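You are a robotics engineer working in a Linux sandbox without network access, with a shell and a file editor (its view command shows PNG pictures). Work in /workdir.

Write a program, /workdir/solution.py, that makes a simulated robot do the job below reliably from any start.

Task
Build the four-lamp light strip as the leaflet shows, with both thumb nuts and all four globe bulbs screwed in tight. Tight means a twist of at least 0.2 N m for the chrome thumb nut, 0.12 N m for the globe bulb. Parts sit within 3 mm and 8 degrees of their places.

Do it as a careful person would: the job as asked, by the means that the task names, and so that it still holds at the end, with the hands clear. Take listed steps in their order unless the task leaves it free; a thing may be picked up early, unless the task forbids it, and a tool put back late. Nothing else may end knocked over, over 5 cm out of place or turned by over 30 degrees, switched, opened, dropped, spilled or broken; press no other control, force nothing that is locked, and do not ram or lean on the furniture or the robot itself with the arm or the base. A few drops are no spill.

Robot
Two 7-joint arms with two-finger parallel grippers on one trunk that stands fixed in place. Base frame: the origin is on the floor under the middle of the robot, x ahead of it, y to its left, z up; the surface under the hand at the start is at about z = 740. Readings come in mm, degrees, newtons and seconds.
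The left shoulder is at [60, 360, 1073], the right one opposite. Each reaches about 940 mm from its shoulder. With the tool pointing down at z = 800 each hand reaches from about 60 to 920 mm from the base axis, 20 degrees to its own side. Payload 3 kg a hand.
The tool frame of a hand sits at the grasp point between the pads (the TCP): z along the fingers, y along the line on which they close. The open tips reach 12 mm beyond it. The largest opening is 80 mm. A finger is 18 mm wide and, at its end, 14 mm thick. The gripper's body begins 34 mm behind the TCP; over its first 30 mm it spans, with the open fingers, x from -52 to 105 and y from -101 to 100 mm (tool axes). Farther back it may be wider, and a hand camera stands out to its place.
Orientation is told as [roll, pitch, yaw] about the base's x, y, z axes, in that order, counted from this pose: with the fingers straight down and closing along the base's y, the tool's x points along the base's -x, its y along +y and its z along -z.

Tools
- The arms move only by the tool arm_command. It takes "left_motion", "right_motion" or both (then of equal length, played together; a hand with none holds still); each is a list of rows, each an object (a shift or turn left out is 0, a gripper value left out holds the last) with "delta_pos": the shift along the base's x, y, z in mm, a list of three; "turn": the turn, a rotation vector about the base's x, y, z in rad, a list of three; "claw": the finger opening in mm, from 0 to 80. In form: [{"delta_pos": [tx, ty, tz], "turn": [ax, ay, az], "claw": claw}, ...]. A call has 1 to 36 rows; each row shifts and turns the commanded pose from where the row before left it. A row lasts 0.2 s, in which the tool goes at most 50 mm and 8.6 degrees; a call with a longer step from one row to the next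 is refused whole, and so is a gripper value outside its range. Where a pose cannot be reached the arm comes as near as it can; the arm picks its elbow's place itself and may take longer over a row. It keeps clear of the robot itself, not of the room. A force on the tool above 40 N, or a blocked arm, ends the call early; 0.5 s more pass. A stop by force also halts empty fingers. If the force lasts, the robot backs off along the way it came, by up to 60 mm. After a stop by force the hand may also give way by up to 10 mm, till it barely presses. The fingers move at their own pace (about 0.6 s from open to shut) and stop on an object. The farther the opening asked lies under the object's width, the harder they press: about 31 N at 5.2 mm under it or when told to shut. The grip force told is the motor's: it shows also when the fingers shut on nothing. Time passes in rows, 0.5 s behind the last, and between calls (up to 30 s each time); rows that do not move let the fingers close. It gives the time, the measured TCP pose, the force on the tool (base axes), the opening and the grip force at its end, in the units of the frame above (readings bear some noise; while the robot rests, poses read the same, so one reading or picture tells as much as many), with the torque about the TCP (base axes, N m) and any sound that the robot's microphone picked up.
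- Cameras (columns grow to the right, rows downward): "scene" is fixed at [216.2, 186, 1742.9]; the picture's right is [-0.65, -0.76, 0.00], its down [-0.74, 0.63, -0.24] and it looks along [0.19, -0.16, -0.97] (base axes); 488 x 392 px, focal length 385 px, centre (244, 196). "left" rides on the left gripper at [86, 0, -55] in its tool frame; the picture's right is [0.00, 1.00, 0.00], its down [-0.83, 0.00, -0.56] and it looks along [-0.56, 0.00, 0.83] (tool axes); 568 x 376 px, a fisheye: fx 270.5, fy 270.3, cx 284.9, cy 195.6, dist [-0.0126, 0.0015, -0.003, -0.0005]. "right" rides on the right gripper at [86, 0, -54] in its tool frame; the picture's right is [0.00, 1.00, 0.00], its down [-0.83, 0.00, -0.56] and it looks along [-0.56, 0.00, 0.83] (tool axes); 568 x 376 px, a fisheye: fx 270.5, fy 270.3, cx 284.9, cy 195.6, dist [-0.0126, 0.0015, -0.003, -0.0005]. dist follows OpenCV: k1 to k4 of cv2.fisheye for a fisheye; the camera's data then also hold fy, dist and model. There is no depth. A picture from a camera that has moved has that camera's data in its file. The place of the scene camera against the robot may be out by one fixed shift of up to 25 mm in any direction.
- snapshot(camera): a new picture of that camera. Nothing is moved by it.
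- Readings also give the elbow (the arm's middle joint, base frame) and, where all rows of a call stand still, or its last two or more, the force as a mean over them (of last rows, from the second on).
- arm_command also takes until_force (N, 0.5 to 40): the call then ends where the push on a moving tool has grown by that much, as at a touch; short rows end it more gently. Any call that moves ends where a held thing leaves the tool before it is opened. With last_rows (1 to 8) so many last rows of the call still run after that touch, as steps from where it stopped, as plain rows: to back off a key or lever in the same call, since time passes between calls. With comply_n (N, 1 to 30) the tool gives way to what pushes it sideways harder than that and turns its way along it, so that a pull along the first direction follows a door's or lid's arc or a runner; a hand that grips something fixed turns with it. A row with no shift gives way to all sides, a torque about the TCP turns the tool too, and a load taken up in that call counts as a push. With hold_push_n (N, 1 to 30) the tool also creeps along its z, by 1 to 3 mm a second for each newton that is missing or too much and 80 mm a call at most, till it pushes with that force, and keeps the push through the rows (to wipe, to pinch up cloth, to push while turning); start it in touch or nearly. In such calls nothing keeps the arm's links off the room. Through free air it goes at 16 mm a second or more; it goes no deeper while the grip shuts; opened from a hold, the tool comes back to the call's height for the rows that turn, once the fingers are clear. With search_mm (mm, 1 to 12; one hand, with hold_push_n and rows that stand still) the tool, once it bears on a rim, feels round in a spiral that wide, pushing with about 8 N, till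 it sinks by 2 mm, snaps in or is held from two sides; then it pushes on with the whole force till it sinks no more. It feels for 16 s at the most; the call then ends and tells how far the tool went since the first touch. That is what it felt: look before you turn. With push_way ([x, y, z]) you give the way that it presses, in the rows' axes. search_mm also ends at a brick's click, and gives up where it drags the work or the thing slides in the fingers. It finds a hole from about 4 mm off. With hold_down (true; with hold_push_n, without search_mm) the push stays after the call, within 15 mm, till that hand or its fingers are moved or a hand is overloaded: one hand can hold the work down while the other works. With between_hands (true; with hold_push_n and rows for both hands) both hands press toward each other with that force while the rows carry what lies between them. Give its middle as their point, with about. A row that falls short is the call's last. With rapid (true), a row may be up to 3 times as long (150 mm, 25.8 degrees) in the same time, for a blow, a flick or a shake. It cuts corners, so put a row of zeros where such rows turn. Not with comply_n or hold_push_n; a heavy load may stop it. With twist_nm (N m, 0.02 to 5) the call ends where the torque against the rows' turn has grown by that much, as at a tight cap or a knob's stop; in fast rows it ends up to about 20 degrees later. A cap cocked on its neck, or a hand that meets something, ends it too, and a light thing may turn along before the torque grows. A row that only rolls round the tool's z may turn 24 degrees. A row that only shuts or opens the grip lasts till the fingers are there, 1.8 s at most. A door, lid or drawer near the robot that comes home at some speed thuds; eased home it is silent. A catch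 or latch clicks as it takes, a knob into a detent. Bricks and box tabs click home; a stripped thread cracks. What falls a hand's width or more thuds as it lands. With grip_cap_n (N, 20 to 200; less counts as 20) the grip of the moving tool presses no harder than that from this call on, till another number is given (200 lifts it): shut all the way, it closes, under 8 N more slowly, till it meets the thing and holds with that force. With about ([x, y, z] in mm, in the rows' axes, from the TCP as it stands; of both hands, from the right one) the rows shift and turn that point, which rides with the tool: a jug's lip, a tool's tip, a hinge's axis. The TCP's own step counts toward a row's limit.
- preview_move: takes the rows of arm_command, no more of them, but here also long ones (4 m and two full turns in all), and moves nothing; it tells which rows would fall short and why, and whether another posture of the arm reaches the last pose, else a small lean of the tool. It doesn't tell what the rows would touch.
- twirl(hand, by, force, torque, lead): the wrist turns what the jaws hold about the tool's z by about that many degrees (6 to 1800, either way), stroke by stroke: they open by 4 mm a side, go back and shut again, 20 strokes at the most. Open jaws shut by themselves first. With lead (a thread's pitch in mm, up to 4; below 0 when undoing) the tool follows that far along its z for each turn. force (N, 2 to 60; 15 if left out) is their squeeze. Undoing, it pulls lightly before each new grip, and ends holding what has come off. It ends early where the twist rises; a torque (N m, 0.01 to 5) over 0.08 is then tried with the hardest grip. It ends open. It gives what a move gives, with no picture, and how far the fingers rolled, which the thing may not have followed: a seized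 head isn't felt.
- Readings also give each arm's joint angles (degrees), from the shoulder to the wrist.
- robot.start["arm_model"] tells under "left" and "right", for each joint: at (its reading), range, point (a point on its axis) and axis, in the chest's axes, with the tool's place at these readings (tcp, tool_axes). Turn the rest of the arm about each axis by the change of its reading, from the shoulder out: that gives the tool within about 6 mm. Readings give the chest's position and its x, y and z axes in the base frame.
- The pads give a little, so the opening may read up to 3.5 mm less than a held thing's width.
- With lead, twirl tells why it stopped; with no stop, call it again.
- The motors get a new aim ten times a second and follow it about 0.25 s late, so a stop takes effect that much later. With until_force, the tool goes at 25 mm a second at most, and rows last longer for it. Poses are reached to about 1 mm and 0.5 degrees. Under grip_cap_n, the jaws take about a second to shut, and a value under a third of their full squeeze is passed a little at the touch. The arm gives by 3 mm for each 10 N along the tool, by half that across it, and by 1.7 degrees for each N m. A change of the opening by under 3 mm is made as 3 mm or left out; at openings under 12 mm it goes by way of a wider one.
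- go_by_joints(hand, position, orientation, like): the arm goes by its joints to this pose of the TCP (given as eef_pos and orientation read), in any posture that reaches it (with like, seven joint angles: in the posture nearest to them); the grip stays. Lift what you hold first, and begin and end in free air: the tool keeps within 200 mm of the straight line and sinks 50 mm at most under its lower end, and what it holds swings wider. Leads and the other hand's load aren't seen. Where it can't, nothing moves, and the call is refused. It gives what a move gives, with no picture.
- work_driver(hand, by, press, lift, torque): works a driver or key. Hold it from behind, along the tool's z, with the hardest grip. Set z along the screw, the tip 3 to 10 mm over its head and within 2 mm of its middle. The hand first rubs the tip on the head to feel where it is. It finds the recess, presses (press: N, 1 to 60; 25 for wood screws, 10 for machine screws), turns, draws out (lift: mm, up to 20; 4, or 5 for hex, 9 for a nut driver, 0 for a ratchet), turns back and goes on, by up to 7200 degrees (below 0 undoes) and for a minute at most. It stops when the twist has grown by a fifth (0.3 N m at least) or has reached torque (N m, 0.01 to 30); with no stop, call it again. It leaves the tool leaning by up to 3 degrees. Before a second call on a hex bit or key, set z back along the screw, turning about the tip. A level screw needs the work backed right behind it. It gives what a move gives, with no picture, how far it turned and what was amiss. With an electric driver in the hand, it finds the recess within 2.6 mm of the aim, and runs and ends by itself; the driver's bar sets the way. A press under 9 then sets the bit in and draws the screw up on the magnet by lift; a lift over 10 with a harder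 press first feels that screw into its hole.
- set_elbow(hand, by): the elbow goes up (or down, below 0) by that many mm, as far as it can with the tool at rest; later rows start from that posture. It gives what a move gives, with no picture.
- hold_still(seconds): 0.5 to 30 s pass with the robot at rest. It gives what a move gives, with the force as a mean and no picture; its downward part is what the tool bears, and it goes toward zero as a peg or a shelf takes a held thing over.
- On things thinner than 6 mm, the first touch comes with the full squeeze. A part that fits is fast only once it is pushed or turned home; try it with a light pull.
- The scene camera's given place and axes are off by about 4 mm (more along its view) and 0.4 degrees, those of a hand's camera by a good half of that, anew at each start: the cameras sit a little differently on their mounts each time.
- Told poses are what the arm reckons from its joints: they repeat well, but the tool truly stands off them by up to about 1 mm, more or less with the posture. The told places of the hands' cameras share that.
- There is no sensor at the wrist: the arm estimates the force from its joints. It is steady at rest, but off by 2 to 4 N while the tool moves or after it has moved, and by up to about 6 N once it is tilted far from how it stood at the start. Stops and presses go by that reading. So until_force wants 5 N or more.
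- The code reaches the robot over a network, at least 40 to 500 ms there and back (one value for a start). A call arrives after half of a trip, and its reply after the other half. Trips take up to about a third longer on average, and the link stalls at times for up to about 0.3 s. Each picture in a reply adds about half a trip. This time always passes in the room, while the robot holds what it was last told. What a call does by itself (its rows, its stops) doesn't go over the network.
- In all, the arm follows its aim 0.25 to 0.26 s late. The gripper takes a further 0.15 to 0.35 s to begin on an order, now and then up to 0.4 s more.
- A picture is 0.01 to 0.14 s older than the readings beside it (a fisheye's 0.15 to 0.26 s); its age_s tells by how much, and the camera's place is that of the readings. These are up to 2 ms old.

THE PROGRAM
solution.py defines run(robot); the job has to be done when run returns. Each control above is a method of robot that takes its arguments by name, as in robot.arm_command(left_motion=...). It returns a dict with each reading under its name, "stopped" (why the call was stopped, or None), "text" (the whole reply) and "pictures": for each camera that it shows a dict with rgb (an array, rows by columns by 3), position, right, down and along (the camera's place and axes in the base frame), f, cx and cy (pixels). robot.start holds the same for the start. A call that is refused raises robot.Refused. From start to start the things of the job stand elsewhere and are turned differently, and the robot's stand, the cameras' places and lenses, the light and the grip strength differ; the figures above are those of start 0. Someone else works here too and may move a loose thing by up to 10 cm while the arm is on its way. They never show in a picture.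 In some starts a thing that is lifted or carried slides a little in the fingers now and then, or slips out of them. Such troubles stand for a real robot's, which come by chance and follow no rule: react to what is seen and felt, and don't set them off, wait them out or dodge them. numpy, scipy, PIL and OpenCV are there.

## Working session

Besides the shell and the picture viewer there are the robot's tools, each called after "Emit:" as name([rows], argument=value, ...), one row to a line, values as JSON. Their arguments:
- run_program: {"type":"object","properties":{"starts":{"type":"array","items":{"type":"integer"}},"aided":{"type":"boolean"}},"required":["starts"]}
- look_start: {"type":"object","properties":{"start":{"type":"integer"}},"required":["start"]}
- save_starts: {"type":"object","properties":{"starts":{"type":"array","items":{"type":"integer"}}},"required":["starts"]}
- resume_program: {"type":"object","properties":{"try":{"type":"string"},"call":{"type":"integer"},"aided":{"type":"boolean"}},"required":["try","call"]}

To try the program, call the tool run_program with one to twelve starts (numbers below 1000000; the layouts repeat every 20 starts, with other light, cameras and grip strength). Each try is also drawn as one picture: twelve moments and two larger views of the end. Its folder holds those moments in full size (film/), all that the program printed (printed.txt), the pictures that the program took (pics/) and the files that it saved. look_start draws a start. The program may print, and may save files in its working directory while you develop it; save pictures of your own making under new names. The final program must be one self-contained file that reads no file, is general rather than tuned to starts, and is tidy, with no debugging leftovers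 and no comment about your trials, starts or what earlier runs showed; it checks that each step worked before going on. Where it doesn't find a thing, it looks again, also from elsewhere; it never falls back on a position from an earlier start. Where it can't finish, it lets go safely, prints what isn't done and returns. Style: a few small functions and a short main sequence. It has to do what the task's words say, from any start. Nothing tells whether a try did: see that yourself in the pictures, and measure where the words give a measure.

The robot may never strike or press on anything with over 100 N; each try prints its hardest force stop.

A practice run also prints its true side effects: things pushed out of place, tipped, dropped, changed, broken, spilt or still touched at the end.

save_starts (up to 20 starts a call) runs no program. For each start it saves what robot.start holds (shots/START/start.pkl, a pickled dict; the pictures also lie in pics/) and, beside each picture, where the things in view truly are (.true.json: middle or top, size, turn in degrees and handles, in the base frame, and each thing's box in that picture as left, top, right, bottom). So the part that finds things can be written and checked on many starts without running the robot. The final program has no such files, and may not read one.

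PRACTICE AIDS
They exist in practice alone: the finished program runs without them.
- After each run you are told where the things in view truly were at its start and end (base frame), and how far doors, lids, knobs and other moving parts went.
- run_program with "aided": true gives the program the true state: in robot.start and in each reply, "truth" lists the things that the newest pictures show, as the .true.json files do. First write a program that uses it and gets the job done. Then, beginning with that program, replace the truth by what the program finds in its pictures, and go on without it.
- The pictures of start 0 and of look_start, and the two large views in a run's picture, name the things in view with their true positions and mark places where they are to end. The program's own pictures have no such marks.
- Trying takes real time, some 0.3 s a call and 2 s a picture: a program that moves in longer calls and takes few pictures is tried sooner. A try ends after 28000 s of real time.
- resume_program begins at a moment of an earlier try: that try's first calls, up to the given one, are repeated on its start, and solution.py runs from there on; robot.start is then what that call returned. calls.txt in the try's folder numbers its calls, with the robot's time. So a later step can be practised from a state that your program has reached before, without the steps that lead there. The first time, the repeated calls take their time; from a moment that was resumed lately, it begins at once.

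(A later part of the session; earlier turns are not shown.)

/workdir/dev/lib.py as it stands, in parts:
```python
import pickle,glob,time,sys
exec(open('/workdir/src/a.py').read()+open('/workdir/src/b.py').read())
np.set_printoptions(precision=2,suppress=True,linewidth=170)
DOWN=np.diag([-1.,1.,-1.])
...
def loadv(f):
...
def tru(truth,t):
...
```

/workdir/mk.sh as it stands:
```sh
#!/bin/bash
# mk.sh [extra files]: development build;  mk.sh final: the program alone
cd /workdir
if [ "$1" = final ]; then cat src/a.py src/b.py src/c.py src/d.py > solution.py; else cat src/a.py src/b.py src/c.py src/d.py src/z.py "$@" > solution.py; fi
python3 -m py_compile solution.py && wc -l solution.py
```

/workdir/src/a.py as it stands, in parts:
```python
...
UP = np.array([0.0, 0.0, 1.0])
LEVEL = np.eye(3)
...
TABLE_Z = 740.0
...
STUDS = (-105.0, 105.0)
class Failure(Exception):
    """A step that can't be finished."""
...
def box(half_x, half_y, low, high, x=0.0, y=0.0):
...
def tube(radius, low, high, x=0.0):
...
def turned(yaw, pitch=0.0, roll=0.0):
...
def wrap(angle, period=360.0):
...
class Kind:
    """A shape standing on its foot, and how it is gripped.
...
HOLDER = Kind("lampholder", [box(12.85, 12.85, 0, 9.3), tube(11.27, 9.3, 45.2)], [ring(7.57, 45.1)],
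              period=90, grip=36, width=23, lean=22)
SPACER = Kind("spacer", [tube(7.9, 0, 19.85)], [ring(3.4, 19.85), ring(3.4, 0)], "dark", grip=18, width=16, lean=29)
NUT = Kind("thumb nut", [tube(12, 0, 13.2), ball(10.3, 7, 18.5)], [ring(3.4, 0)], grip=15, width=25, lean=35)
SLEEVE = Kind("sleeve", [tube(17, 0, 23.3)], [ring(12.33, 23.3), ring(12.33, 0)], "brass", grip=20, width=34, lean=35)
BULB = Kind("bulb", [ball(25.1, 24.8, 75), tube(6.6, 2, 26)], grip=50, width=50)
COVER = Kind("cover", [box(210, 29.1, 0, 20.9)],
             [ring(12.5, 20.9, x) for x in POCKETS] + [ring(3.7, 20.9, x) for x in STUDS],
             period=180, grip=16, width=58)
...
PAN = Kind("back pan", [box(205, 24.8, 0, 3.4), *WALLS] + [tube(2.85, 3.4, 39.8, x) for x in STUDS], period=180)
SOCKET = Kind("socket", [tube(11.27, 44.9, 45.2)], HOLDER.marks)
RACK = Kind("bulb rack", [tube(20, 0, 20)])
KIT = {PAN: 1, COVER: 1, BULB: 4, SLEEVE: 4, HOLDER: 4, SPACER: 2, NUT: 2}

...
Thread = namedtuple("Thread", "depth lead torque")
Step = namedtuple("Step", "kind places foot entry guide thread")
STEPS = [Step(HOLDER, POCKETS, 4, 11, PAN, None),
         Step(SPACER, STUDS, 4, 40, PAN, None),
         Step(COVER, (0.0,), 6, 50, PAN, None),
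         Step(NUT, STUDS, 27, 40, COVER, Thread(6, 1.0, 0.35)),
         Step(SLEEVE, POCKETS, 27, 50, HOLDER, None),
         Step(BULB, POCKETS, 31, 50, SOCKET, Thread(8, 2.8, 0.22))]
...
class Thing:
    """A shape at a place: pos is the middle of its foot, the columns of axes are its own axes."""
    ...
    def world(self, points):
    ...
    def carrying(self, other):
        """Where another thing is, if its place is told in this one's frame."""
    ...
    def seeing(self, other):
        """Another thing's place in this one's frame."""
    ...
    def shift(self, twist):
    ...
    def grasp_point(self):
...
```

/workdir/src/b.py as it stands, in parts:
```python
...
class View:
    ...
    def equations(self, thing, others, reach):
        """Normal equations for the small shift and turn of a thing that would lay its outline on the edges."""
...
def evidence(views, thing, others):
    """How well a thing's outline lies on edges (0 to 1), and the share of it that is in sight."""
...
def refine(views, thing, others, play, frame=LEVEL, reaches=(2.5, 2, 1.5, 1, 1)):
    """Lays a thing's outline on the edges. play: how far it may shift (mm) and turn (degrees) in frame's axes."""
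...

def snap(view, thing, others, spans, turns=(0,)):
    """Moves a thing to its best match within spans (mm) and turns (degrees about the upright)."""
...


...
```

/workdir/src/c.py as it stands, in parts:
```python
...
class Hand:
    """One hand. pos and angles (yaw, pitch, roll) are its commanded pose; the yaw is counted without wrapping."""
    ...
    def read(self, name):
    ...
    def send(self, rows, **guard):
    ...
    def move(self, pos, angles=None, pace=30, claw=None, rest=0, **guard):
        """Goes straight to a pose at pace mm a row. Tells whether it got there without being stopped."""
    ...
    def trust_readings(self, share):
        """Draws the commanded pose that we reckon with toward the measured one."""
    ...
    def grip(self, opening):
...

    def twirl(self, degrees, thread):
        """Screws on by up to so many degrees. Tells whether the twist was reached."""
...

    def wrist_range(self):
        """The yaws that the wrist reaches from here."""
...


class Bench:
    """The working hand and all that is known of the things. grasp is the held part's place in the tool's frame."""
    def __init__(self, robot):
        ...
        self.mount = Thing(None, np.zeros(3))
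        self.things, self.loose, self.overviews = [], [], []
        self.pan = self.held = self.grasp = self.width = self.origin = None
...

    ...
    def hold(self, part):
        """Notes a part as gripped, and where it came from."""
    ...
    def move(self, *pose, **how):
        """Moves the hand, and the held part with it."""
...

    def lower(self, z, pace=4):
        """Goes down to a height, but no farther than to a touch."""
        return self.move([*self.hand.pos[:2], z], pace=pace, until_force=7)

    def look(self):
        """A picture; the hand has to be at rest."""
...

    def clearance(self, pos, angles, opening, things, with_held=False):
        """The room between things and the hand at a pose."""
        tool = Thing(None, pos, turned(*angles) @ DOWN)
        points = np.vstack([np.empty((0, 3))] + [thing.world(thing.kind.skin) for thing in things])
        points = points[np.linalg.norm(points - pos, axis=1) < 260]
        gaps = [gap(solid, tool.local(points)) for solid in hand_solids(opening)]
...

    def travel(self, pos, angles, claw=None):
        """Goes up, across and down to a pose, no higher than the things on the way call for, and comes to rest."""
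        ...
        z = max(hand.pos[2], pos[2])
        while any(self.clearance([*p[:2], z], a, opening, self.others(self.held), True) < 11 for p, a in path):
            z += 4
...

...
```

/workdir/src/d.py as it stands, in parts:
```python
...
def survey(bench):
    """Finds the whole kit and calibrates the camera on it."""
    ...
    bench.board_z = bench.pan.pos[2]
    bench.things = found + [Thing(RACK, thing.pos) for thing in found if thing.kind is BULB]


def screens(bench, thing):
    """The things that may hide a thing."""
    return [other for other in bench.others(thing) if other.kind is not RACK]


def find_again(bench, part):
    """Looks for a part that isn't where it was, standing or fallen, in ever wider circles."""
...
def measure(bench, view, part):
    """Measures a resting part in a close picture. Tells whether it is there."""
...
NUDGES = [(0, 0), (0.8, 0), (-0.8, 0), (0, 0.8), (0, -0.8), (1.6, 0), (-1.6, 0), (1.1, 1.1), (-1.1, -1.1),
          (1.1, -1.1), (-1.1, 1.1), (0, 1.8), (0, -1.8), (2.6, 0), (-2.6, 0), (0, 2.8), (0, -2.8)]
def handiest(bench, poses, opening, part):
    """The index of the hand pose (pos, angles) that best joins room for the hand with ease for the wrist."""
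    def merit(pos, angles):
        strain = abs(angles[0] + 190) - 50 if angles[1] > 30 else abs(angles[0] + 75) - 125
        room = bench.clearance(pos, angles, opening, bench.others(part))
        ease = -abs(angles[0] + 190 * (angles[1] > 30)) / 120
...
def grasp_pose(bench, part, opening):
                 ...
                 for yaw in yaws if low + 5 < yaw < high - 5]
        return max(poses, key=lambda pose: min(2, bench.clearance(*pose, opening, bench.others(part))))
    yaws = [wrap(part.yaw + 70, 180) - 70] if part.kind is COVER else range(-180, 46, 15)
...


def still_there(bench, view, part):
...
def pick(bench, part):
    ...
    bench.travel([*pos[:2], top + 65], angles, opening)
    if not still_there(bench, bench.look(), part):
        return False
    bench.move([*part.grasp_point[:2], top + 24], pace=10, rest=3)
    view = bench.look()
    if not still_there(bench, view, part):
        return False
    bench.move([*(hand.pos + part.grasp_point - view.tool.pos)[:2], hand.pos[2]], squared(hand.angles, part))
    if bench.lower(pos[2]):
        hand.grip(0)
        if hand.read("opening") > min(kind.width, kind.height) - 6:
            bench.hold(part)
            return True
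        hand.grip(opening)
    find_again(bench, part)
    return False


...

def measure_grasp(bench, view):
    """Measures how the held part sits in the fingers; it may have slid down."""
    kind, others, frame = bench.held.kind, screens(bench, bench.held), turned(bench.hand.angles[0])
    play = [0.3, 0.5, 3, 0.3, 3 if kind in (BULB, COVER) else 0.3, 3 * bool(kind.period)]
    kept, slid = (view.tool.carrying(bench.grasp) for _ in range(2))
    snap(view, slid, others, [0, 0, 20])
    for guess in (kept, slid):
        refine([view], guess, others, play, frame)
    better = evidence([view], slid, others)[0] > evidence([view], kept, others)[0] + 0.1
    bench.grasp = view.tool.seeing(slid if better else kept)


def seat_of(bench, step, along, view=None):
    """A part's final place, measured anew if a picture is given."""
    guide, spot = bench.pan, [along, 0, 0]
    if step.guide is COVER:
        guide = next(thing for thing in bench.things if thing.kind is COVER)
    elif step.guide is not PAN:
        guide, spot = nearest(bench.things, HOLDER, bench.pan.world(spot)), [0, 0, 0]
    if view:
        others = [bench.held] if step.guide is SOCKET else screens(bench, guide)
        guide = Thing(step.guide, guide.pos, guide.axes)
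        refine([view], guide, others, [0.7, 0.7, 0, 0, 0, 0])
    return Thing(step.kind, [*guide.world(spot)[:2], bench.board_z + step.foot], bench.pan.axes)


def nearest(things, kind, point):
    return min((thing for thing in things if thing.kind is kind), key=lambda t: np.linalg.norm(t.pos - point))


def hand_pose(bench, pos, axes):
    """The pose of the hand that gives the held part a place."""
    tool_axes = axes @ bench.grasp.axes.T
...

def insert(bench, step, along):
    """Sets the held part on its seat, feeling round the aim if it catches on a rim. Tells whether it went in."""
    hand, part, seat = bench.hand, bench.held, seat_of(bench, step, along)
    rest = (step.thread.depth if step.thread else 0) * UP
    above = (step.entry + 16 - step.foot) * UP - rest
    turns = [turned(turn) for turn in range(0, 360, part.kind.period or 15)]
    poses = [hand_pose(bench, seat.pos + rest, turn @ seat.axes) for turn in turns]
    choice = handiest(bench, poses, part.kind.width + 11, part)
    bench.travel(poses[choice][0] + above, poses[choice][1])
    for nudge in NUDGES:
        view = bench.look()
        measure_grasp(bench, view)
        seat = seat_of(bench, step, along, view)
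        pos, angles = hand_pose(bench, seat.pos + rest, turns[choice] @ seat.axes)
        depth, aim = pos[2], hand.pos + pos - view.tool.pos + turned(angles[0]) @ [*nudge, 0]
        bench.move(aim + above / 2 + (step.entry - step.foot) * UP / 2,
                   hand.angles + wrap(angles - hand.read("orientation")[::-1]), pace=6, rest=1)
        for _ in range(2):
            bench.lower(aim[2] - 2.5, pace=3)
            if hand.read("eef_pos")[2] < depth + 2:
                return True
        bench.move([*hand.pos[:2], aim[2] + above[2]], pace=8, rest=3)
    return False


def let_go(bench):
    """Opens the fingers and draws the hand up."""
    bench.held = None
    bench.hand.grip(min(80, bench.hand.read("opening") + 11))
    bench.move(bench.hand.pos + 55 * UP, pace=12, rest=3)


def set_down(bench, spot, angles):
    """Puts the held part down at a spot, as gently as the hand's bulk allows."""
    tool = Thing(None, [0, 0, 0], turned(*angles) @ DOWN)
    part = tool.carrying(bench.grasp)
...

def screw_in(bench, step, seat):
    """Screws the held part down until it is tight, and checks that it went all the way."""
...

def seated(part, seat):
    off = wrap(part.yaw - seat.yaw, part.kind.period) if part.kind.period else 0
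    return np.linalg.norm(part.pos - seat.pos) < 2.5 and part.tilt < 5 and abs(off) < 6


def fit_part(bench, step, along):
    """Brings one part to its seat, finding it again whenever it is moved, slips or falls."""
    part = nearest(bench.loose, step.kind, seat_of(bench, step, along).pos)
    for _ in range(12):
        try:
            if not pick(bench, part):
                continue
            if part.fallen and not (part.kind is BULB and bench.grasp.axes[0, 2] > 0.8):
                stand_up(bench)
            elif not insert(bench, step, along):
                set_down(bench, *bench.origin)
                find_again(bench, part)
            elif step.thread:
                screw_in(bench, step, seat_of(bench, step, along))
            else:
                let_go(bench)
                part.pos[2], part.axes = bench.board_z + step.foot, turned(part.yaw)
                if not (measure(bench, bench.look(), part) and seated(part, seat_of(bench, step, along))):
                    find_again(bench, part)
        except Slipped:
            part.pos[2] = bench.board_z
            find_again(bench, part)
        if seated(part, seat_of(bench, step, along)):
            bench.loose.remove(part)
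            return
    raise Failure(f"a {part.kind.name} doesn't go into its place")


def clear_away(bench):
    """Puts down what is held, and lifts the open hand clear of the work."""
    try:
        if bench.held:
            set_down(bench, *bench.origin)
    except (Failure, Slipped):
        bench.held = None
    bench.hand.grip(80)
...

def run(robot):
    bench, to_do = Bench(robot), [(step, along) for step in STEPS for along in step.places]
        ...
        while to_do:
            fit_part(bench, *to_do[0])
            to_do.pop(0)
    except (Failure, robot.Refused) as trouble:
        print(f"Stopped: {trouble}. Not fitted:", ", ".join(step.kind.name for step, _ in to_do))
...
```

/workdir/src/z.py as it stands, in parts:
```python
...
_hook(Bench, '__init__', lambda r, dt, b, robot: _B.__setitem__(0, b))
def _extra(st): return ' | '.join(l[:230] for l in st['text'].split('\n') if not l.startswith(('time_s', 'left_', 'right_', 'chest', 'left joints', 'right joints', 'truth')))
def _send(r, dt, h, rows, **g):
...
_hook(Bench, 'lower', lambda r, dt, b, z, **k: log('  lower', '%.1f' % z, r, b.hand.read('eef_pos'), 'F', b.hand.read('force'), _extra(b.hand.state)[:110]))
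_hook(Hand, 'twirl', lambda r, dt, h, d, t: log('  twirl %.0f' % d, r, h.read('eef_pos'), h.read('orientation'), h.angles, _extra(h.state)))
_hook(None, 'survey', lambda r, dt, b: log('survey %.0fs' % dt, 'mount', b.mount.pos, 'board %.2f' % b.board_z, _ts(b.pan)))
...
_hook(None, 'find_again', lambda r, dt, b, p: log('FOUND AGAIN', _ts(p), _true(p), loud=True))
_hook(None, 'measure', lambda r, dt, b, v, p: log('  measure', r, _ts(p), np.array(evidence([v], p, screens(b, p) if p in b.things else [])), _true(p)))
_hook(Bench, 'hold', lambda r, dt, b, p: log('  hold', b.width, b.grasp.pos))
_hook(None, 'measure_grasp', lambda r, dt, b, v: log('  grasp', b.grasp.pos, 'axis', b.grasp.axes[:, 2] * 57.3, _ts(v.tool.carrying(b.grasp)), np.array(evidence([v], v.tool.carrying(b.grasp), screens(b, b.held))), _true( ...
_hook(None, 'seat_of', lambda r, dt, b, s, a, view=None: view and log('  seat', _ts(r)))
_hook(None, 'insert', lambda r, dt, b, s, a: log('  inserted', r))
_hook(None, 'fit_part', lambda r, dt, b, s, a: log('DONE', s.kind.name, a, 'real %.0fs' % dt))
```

View /workdir/m.png

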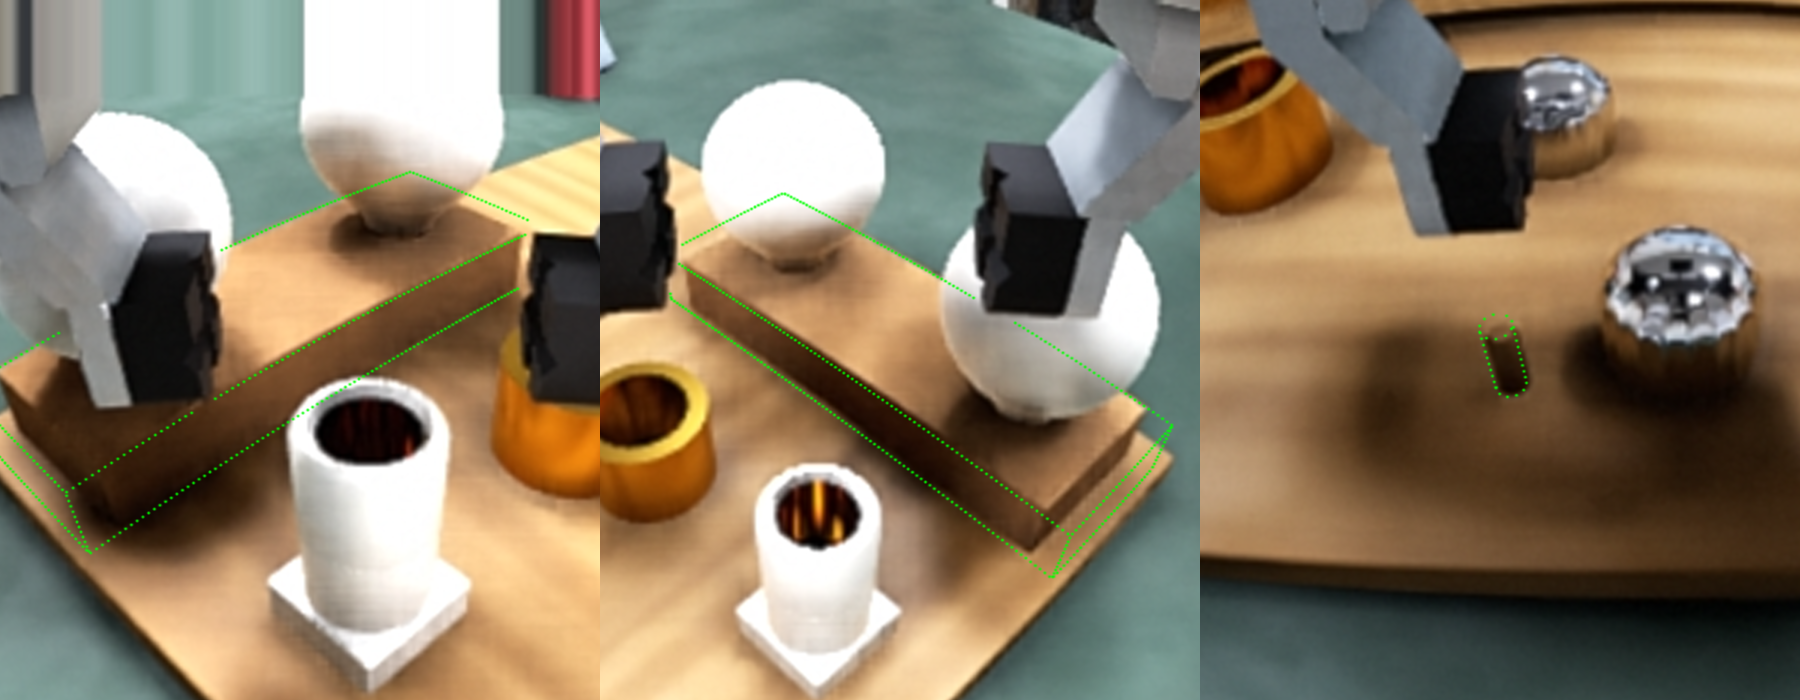

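```bash
cd /workdir && python3 - <<'E'
import re
a=open('src/a.py').read()
a=a.replace('''RACK = Kind("bulb rack", [tube(20, 0, 20)])
''','''RACK = Kind("bulb rack", [box(23, 68, 0, 19)])
PEG = Kind("peg", [tube(2.5, 0, 14)])
''')
a=a.replace('Step(NUT, STUDS, 27, 40, COVER, Thread(6, 1.0, 0.35))','Step(NUT, STUDS, 27, 40, PAN, Thread(6, 1.0, 0.22))')
open('src/a.py','w').write(a)

b=open('src/b.py').read()
b=b.replace('''def snap(view, thing, others, spans, turns=(0,)):''','''def snap(view, thing, others, spans, turns=(0,)):''')
b=b.rstrip('\n')+'''


def follow(view, things, others):
    """Shifts and turns things as one, by a little, to where a picture shows them."""
    stiffness, moved = np.diag([1, 1, np.radians(0.3) ** -2]) / 4, np.zeros(3)
    twists = np.zeros((len(things), 6, 3))
    twists[:, 0, 0] = twists[:, 1, 1] = twists[:, 5, 2] = 1
    twists[:, :3, 2] = np.cross(UP, [thing.pos - things[0].pos for thing in things])
    for reach in (4, 3, 2, 1.5, 1, 1):
        normal, pull = stiffness.copy(), -stiffness @ moved
        for thing, twist in zip(things, twists):
            weights, pulls = view.equations(thing, others, reach)
            normal += twist.T @ weights @ twist
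            pull += twist.T @ pulls
        step = np.linalg.solve(normal, pull)
        moved += step
        for thing, twist in zip(things, twists):
            thing.shift(twist @ step)


'''
open('src/b.py','w').write(b)

c=open('src/c.py').read()
old=c[c.index('    def twirl(self'):c.index('    def wrist_range')]
c=c.replace(old,'''    def turn_exactly(self, yaw):
        """Sets the yaw finely. The wrist leaves out small steps, so it goes there by a detour."""
        for _ in range(4):
            miss = wrap(yaw - self.read("orientation")[2])
            if abs(miss) < 0.12:
                break
            angles = self.angles + [miss, 0, 0]
            self.move(self.pos, angles + [2, 0, 0])
            self.move(self.pos, angles, rest=1)

    def wobble_down(self, depth):
        """Sinks slowly while swaying to all sides, so that rims that meet slip past each other."""
        beats = np.arange(2 * int(depth) + 1)
        sway = 1.2 * np.sin(beats * np.pi / 2) * np.exp(1j * beats * np.pi / 5)
        steps = np.diff(np.c_[sway.real, sway.imag, -beats / 2], axis=0)
        if self.send([{"delta_pos": step.tolist()} for step in steps], until_force=14):
            self.pos = self.pos + steps.sum(0)
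        else:
            self.pos = self.read("eef_pos")

    def twirl(self, thread):
        """Screws on for a while. Tells how far the fingers rolled, and whether the twist was reached."""
        wrist = self.read("joint angles")[6]
        self.state = self.robot.twirl(hand=self.side, by=1800, force=15, torque=thread.torque, lead=thread.lead)
        self.angles = self.angles + [self.read("joint angles")[6] - wrist, 0, 0]
        self.trust_readings(1)
        return self.state["fingers rolled"], "torque asked for" in self.state["text"]

''')
c=c.replace("self.things, self.loose, self.overviews = [], [], []","self.things, self.fixtures, self.loose, self.overviews = [], [], [], []")
c=c.replace('''    def lower(self, z, pace=4):
        """Goes down to a height, but no farther than to a touch."""
        return self.move([*self.hand.pos[:2], z], pace=pace, until_force=7)
''','''    def lower(self, z):
        """Goes down to a height, but no farther than to a touch."""
        return self.move([*self.hand.pos[:2], z], pace=3, until_force=7)
''')
c=c.replace('''    def clearance(self, pos, angles, opening, things, with_held=False):
        """The room between things and the hand at a pose."""
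        tool = Thing(None, pos, turned(*angles) @ DOWN)
        points = np.vstack([np.empty((0, 3))] + [thing.world(thing.kind.skin) for thing in things])
''','''    def look_closely(self):
        """A picture, with everything that rests on the board brought in line with it."""
        view = self.look()
        follow(view, self.others(self.held), self.things)
        return view

    def clearance(self, pos, angles, opening, part, with_held=False):
        """The room between the hand at a pose and everything but a part."""
        tool, things = Thing(None, pos, turned(*angles) @ DOWN), self.others(part) + self.fixtures
        points = np.vstack([np.empty((0, 3))] + [thing.world(thing.kind.skin) for thing in things])
''')
c=c.replace("self.clearance([*p[:2], z], a, opening, self.others(self.held), True)","self.clearance([*p[:2], z], a, opening, self.held, True)")
open('src/c.py','w').write(c)

d=open('src/d.py').read()
d=d.replace('''    bench.things = found + [Thing(RACK, thing.pos) for thing in found if thing.kind is BULB]


def screens(bench, thing):
    """The things that may hide a thing."""
    return [other for other in bench.others(thing) if other.kind is not RACK]
''','''    bench.fixtures = [Thing(PEG, spacer.pos) for spacer in found if spacer.kind is SPACER]
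    bench.fixtures += [Thing(RACK, (bulb.pos + nearest(bench.others(bulb), BULB, bulb.pos).pos) / 2, bench.pan.axes)
                       for bulb in found if bulb.kind is BULB]


def nearest(things, kind, point):
    return min((thing for thing in things if thing.kind is kind), key=lambda t: np.linalg.norm(t.pos - point))
''')
d=d.replace('''def nearest(things, kind, point):
    return min((thing for thing in things if thing.kind is kind), key=lambda t: np.linalg.norm(t.pos - point))


def hand_pose''','def hand_pose')
d=re.sub(r'screens\(bench, ([a-z.]+)\)',r'bench.others(\1)',d)
d=d.replace("bench.clearance(pos, angles, opening, bench.others(part))","bench.clearance(pos, angles, opening, part)")
d=d.replace("bench.clearance(*pose, opening, bench.others(part))","bench.clearance(*pose, opening, part)")
d=d.replace("if not still_there(bench, bench.look(), part):","if not still_there(bench, bench.look_closely(), part):")
d=d.replace('''    view = bench.look()
    if not still_there(bench, view, part):
        return False
    bench.move([*(hand.pos + part.grasp_point - view.tool.pos)[:2], hand.pos[2]], squared(hand.angles, part))
    if bench.lower(pos[2]):
        hand.grip(0)
        if hand.read("opening") > min(kind.width, kind.height) - 6:
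            bench.hold(part)
            return True
        hand.grip(opening)
    find_again(bench, part)
''','''    if not still_there(bench, bench.look(), part):
        return False
    bench.move([*part.grasp_point[:2], hand.pos[2]], squared(hand.angles, part))
    if bench.lower(pos[2]):
        hand.grip(0)
        if hand.read("opening") > min(kind.width, kind.height) - 6:
            bench.hold(part)
            return True
        hand.grip(opening)
    else:  # something stands under a fingertip: another turn of the hand is tried next
        bench.fixtures += [Thing(PEG, hand.tool.world([0, side * (opening / 2 + 7), 26])) for side in (1, -1)]
    find_again(bench, part)
''')
old=d[d.index('def measure_grasp'):d.index('def hand_pose')]
d=d.replace(old,'''def measure_grasp(bench, view):
    """Measures how the held part sits in the fingers; it may have slid down, or tipped between the pads."""
    kind, others, frame = bench.held.kind, bench.others(bench.held), turned(bench.hand.angles[0])
    tips = (-5, -2.5, 2.5, 5) if kind in (BULB, COVER) else ()
    guesses = [view.tool.carrying(Thing(None, [0, 0, 0], turned(0, tip)).carrying(bench.grasp))
               for tip in (0, 0, *tips)]
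    snap(view, guesses[1], others, [0, 0, 20])
    for guess in guesses:
        refine([view], guess, others, [0.3, 0.5, 3, 0.3, 2 if tips else 0.3, 3 * bool(kind.period)], frame)
    matches = [evidence([view], guess, others)[0] + 0.1 * (guess is guesses[0]) for guess in guesses]
    bench.grasp = view.tool.seeing(guesses[np.argmax(matches)])


def seat_of(bench, step, along, view=None):
    """Where a part is let into the strip (a screwed one goes deeper later), measured anew if a picture is given."""
    spot = bench.pan.world([along, 0, 0])
    guide = bench.pan if step.guide is PAN else nearest(bench.things, HOLDER, spot)
    seen = Thing(step.guide, guide.pos, guide.axes)
    if view:
        others = [bench.held] if step.guide is SOCKET else bench.others(guide)
        if step.guide is not PAN:
            snap(view, seen, others, [2, 2, 0])
        refine([view], seen, others, [0.5, 0.5, 0, 0, 0, 0])
    if step.guide is PAN:
        spot = seen.world([along, 0, 0])
    else:
        spot = guide.pos = seen.pos
    height = step.foot + (step.thread.depth if step.thread else 0)
    return Thing(step.kind, [*spot[:2], bench.board_z + height], bench.pan.axes)


''')
old=d[d.index('def insert'):d.index('def set_down')]
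d=d.replace(old,'''def insert(bench, step, along):
    """Sets the held part on its seat, trying round the aim if it catches on a rim. Tells whether it went in."""
    hand, part, seat = bench.hand, bench.held, seat_of(bench, step, along)
    rim = (bench.board_z + step.entry - seat.pos[2]) * UP
    turns = [turned(turn) for turn in range(0, 360, part.kind.period or 15)]
    poses = [hand_pose(bench, seat.pos, turn @ seat.axes) for turn in turns]
    choice = handiest(bench, poses, part.kind.width + 11, part)
    bench.travel(poses[choice][0] + rim + 16 * UP, poses[choice][1])
    for nudge in NUDGES:
        view = bench.look_closely()
        measure_grasp(bench, view)
        seat = seat_of(bench, step, along, view)
        pos, angles = hand_pose(bench, seat.pos + [*nudge, 0], turns[choice] @ seat.axes)
        bench.move(pos + rim + 7 * UP, angles, pace=6, rest=1)
        if part.kind is COVER:
            hand.turn_exactly(angles[0])
            if bench.lower(pos[2] + 28):
                hand.wobble_down(16)
        for _ in range(2):
            bench.lower(pos[2] - 2.5)
            if hand.read("eef_pos")[2] < pos[2] + 2:
                return True
        bench.move([*hand.pos[:2], pos[2] + rim[2] + 16], pace=8, rest=3)
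    return False


def let_go(bench):
    """Opens the fingers a little if they grip, and draws the hand up."""
    bench.held = None
    if bench.hand.read("finger_force") > 5:
        bench.hand.grip(min(80, bench.hand.read("opening") + 11))
    bench.move(bench.hand.pos + 55 * UP, pace=12, rest=3)


''')
old=d[d.index('def screw_in'):d.index('def run(robot)')]
d=d.replace(old,'''def seated(part, seat):
    off = wrap(part.yaw - seat.yaw, part.kind.period) if part.kind.period else 0
    return np.linalg.norm(part.pos - seat.pos) < 2.8 and part.tilt < 8 and abs(off) < 6


def bring(bench, part, step, along):
    """One try at bringing a part to its seat. Afterwards its place is known, wherever it has got to."""
    if not pick(bench, part):
        return
    if part.fallen and not (part.kind is BULB and bench.grasp.axes[0, 2] > 0.8):
        stand_up(bench)
    elif not insert(bench, step, along):
        set_down(bench, *bench.origin)
        find_again(bench, part)
    elif step.thread:
        part.pos, part.axes = seat_of(bench, step, along).pos, LEVEL
    else:
        let_go(bench)
        part.pos[2], part.axes = bench.board_z + step.foot, turned(part.yaw)
        if not (measure(bench, bench.look_closely(), part) and seated(part, seat_of(bench, step, along))):
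            find_again(bench, part)


def place(bench, step, along):
    """Puts a part on its seat, finding it again whenever it is moved, slips or falls."""
    part = nearest(bench.loose, step.kind, seat_of(bench, step, along).pos)
    for _ in range(12):
        try:
            bring(bench, part, step, along)
        except Slipped:
            part.pos[2] = bench.board_z
            find_again(bench, part)
        if seated(part, seat_of(bench, step, along)):
            bench.loose.remove(part)
            return part
    raise Failure(f"a {part.kind.name} doesn't go into its place")


# ---------------------------------------------------------------- screwing

def nip_up(hand):
    """Turns a nut on with the hardest grip. Tells whether the pads rode over its corners, which takes 0.3 N m."""
    hand.grip(0)
    openings = []
    for _ in range(14):
        hand.move(hand.pos, hand.angles - [8, 0, 0])
        openings.append(hand.read("opening"))
    hand.grip(NUT.width + 13)
    return np.ptp(openings[-6:]) > 0.7


def screw_in(bench, part, thread):
    """Screws a seated part down until it has made its turns and is tight."""
    hand, upright = bench.hand, np.array([-60.0, 0, 0])
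    if not bench.held or np.linalg.norm(hand.read("eef_pos") - part.grasp_point) > 3.5 or abs(hand.angles[1]) > 3:
        let_go(bench)
        bench.travel(part.grasp_point + 50 * UP, upright, part.kind.width + 14)
        if not bench.lower(part.grasp_point[2]):
            raise Failure(f"the fingers can't get round a {part.kind.name}")
    bench.held, start, share = None, part.pos, 0
    for _ in range(7):
        rolled, twisted = hand.twirl(thread)
        share += rolled / 360 * thread.lead / thread.depth
        part.pos = start - min(share, 1) * thread.depth * UP
        bench.move(part.grasp_point, upright if part.kind is NUT else hand.angles * [1, 0, 0])
        if twisted and share > 0.9 and (part.kind is not NUT or nip_up(hand)):
            let_go(bench)
            return
    raise Failure(f"a {part.kind.name} doesn't come tight")


# ---------------------------------------------------------------- the job

def clear_away(bench):
    """Puts down what is held, and lifts the hand clear of the work."""
    try:
        if bench.held in bench.loose:
            set_down(bench, *bench.origin)
        let_go(bench)
    except (Failure, Slipped):
        bench.hand.grip(min(80, bench.hand.read("opening") + 11))
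    bench.hand.move([*bench.hand.pos[:2], bench.board_z + 260])


''')
d=d.replace('''            fit_part(bench, *to_do[0])
            to_do.pop(0)
''','''            step, along = to_do[0]
            part = place(bench, step, along)
            if step.thread:
                screw_in(bench, part, step.thread)
            to_do.pop(0)
''')
open('src/d.py','w').write(d)

z=open('src/z.py').read()
z=z.replace("screens(b, p) if p in b.things else []","b.others(p) if p in b.things else []").replace("screens(b, b.held)","b.others(b.held)")
z=z.replace("lambda r, dt, h, d, t: log('  twirl %.0f' % d, r,","lambda r, dt, h, t: log('  twirl', r,")
z=z.replace("_hook(None, 'fit_part', lambda r, dt, b, s, a: log('DONE', s.kind.name, a, 'real %.0fs' % dt))",
"""_hook(None, 'place', lambda r, dt, b, s, a: log('DONE', s.kind.name, a, 'real %.0fs' % dt))
_hook(None, 'screw_in', lambda r, dt, b, p, t: log('TIGHT', 'real %.0fs' % dt))
_hook(None, 'nip_up', lambda r, dt, h: log('  nip', r))
_hook(None, 'follow', lambda r, dt, v, T, O: log('  follow', _ts(T[0])))
_hook(Hand, 'turn_exactly', lambda r, dt, h, y: log('  exact %.2f' % y, h.read('orientation'), h.read('eef_pos')))
_hook(Hand, 'wobble_down', lambda r, dt, h, y: log('  wobble', h.read('eef_pos'), h.read('force'), h.read('ft_torque'), _extra(h.state)[:60]))""")
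z=z.replace("not l.startswith(('time_s',","not l.startswith(('stops so far', 'time_s',")
open('src/z.py','w').write(z)
E
cat > dev/e_cover.py <<'E'
def run(robot):
    bench = Bench(robot)
    Hand(robot, "right").move([400, -420, TABLE_Z + 310])
    survey(bench)
    for step in STEPS[:2]:
        for along in step.places: place(bench, step, along)
    for k in range(5):
        cover = place(bench, STEPS[2], 0.0)
        origin = bench.origin
        bench.loose.append(cover)
        if k < 4:
            pick(bench, cover); set_down(bench, *origin); cover.axes = turned(cover.yaw); cover.pos[2] = bench.board_z
    clear_away(bench)
E
./mk.sh dev/e_cover.py
cat > dev/t11.py <<'E'
exec(open('/workdir/dev/lib.py').read())
import glob
for run in ('014_start2','014_start3'):
  for f in sorted(glob.glob(f'runs/{run}/v*.pkl'))[50:]:
    v,T,held,truth=loadv(f)
    if not held or held.kind not in(SLEEVE,BULB): continue
    S=[t for t in T if t.kind is not RACK]
    follow(v,[t for t in S if t is not held],S)
    h=min((t for t in T if t.kind is HOLDER),key=lambda t:np.linalg.norm(t.pos-held.pos))
    g=Thing(HOLDER if held.kind is SLEEVE else SOCKET,h.pos,h.axes); O=[t for t in S if t is not h] if held.kind is SLEEVE else [held]
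    snap(v,g,O,[2,2,0]); s=g.pos[:2].copy(); refine([v],g,O,[.5,.5,0,0,0,0])
    print(f[-7:-4],held.kind.name,h.pos[:2],s,g.pos[:2],'%.2f'%evidence([v],g,O)[0],tru(truth,h))
E
python3 dev/t11.py
```

```text
1027 solution.py
058 sleeve [484.24  -3.18] [483.24  -4.18] [483.24  -4.09] 0.66 [483.0, -3.0, 779.0]
059 sleeve [484.34  -3.08] [483.34  -4.08] [483.41  -4.09] 0.67 [483.0, -4.0, 779.0]
060 sleeve [484.21  -3.11] [483.21  -4.11] [483.25  -4.1 ] 0.62 [483.0, -4.0, 779.0]
061 sleeve [484.25  -3.3 ] [483.25  -4.3 ] [483.34  -4.36] 0.61 [484.0, -4.0, 779.0]
062 sleeve [483.94  -3.35] [483.94  -4.35] [483.75  -4.31] 0.66 [484.0, -4.0, 779.0]
063 sleeve [484.25  -3.18] [484.25  -4.18] [484.11  -4.19] 0.68 [484.0, -4.0, 779.0]
064 sleeve [484.14  -3.23] [484.14  -4.23] [484.02  -4.19] 0.65 [484.0, -4.0, 779.0]
068 sleeve [484.6  101.49] [483.6  101.49] [483.77 101.71] 0.54 [484.0, 102.0, 779.0]
072 sleeve [ 484.89 -108.24] [ 483.89 -108.24] [ 483.82 -108.22] 0.52 [484.0, -108.0, 779.0]
073 sleeve [ 484.91 -108.15] [ 483.91 -108.15] [ 483.76 -108.3 ] 0.40 [484.0, -108.0, 779.0]
074 sleeve [ 484.69 -108.1 ] [ 483.69 -108.1 ] [ 483.63 -108.24] 0.40 [484.0, -108.0, 779.0]
075 sleeve [ 484.74 -108.05] [ 483.74 -108.05] [ 483.7 -108.1] 0.45 [484.0, -109.0, 779.0]
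076 sleeve [ 484.85 -108.11] [ 483.85 -108.11] [ 483.8 -108.3] 0.45 [484.0, -109.0, 779.0]
077 sleeve [ 484.85 -108.28] [ 483.85 -108.28] [ 483.78 -108.45] 0.44 [484.0, -109.0, 779.0]
078 sleeve [ 484.79 -108.28] [ 483.79 -108.28] [ 483.8  -108.44] 0.44 [484.0, -109.0, 779.0]
079 sleeve [ 484.77 -108.38] [ 483.77 -108.38] [ 483.72 -108.55] 0.45 [484.0, -109.0, 779.0]
080 sleeve [ 484.9  -108.47] [ 483.9  -108.47] [ 483.92 -108.67] 0.48 [484.0, -109.0, 779.0]
084 sleeve [484.22 207.21] [483.22 208.21] [483.2  207.97] 0.57 [484.0, 207.0, 779.0]
088 bulb [484.38  -3.05] [484.38  -4.05] [484.48  -4.3 ] 0.92 [484.0, -4.0, 779.0]
092 bulb [484.68 101.73] [484.68 100.73] [484.71 100.86] 0.92 [484.0, 101.0, 779.0]
096 bulb [ 484.8  -107.96] [ 484.8  -108.96] [ 484.54 -109.24] 0.93 [484.0, -109.0, 779.0]
100 bulb [484.   206.75] [485.   206.75] [485.19 206.6 ] 0.89 [484.0, 207.0, 779.0]
056 sleeve [483.31  -2.61] [482.31  -3.61] [482.21  -3.35] 0.55 [484.0, -2.0, 779.0]
060 sleeve [484.26 102.71] [482.26 103.71] [482.52 103.73] 0.50 [484.0, 103.0, 779.0]
064 sleeve [ 483.79 -107.75] [ 482.79 -107.75] [ 482.89 -107.98] 0.65 [484.0, -107.0, 779.0]
068 sleeve [484.53 207.33] [483.53 208.33] [483.56 208.41] 0.54 [485.0, 208.0, 779.0]
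072 bulb [483.44  -3.38] [483.44  -3.38] [483.32  -3.35] 0.93 [484.0, -2.0, 779.0]
076 bulb [484.36 102.19] [484.36 102.19] [484.37 102.05] 0.94 [484.0, 102.0, 779.0]
080 bulb [ 483.58 -107.84] [ 483.58 -107.84] [ 483.25 -108.09] 0.93 [484.0, -108.0, 779.0]
084 bulb [484.28 207.14] [484.28 208.14] [483.98 208.17] 0.80 [485.0, 208.0, 779.0]
```

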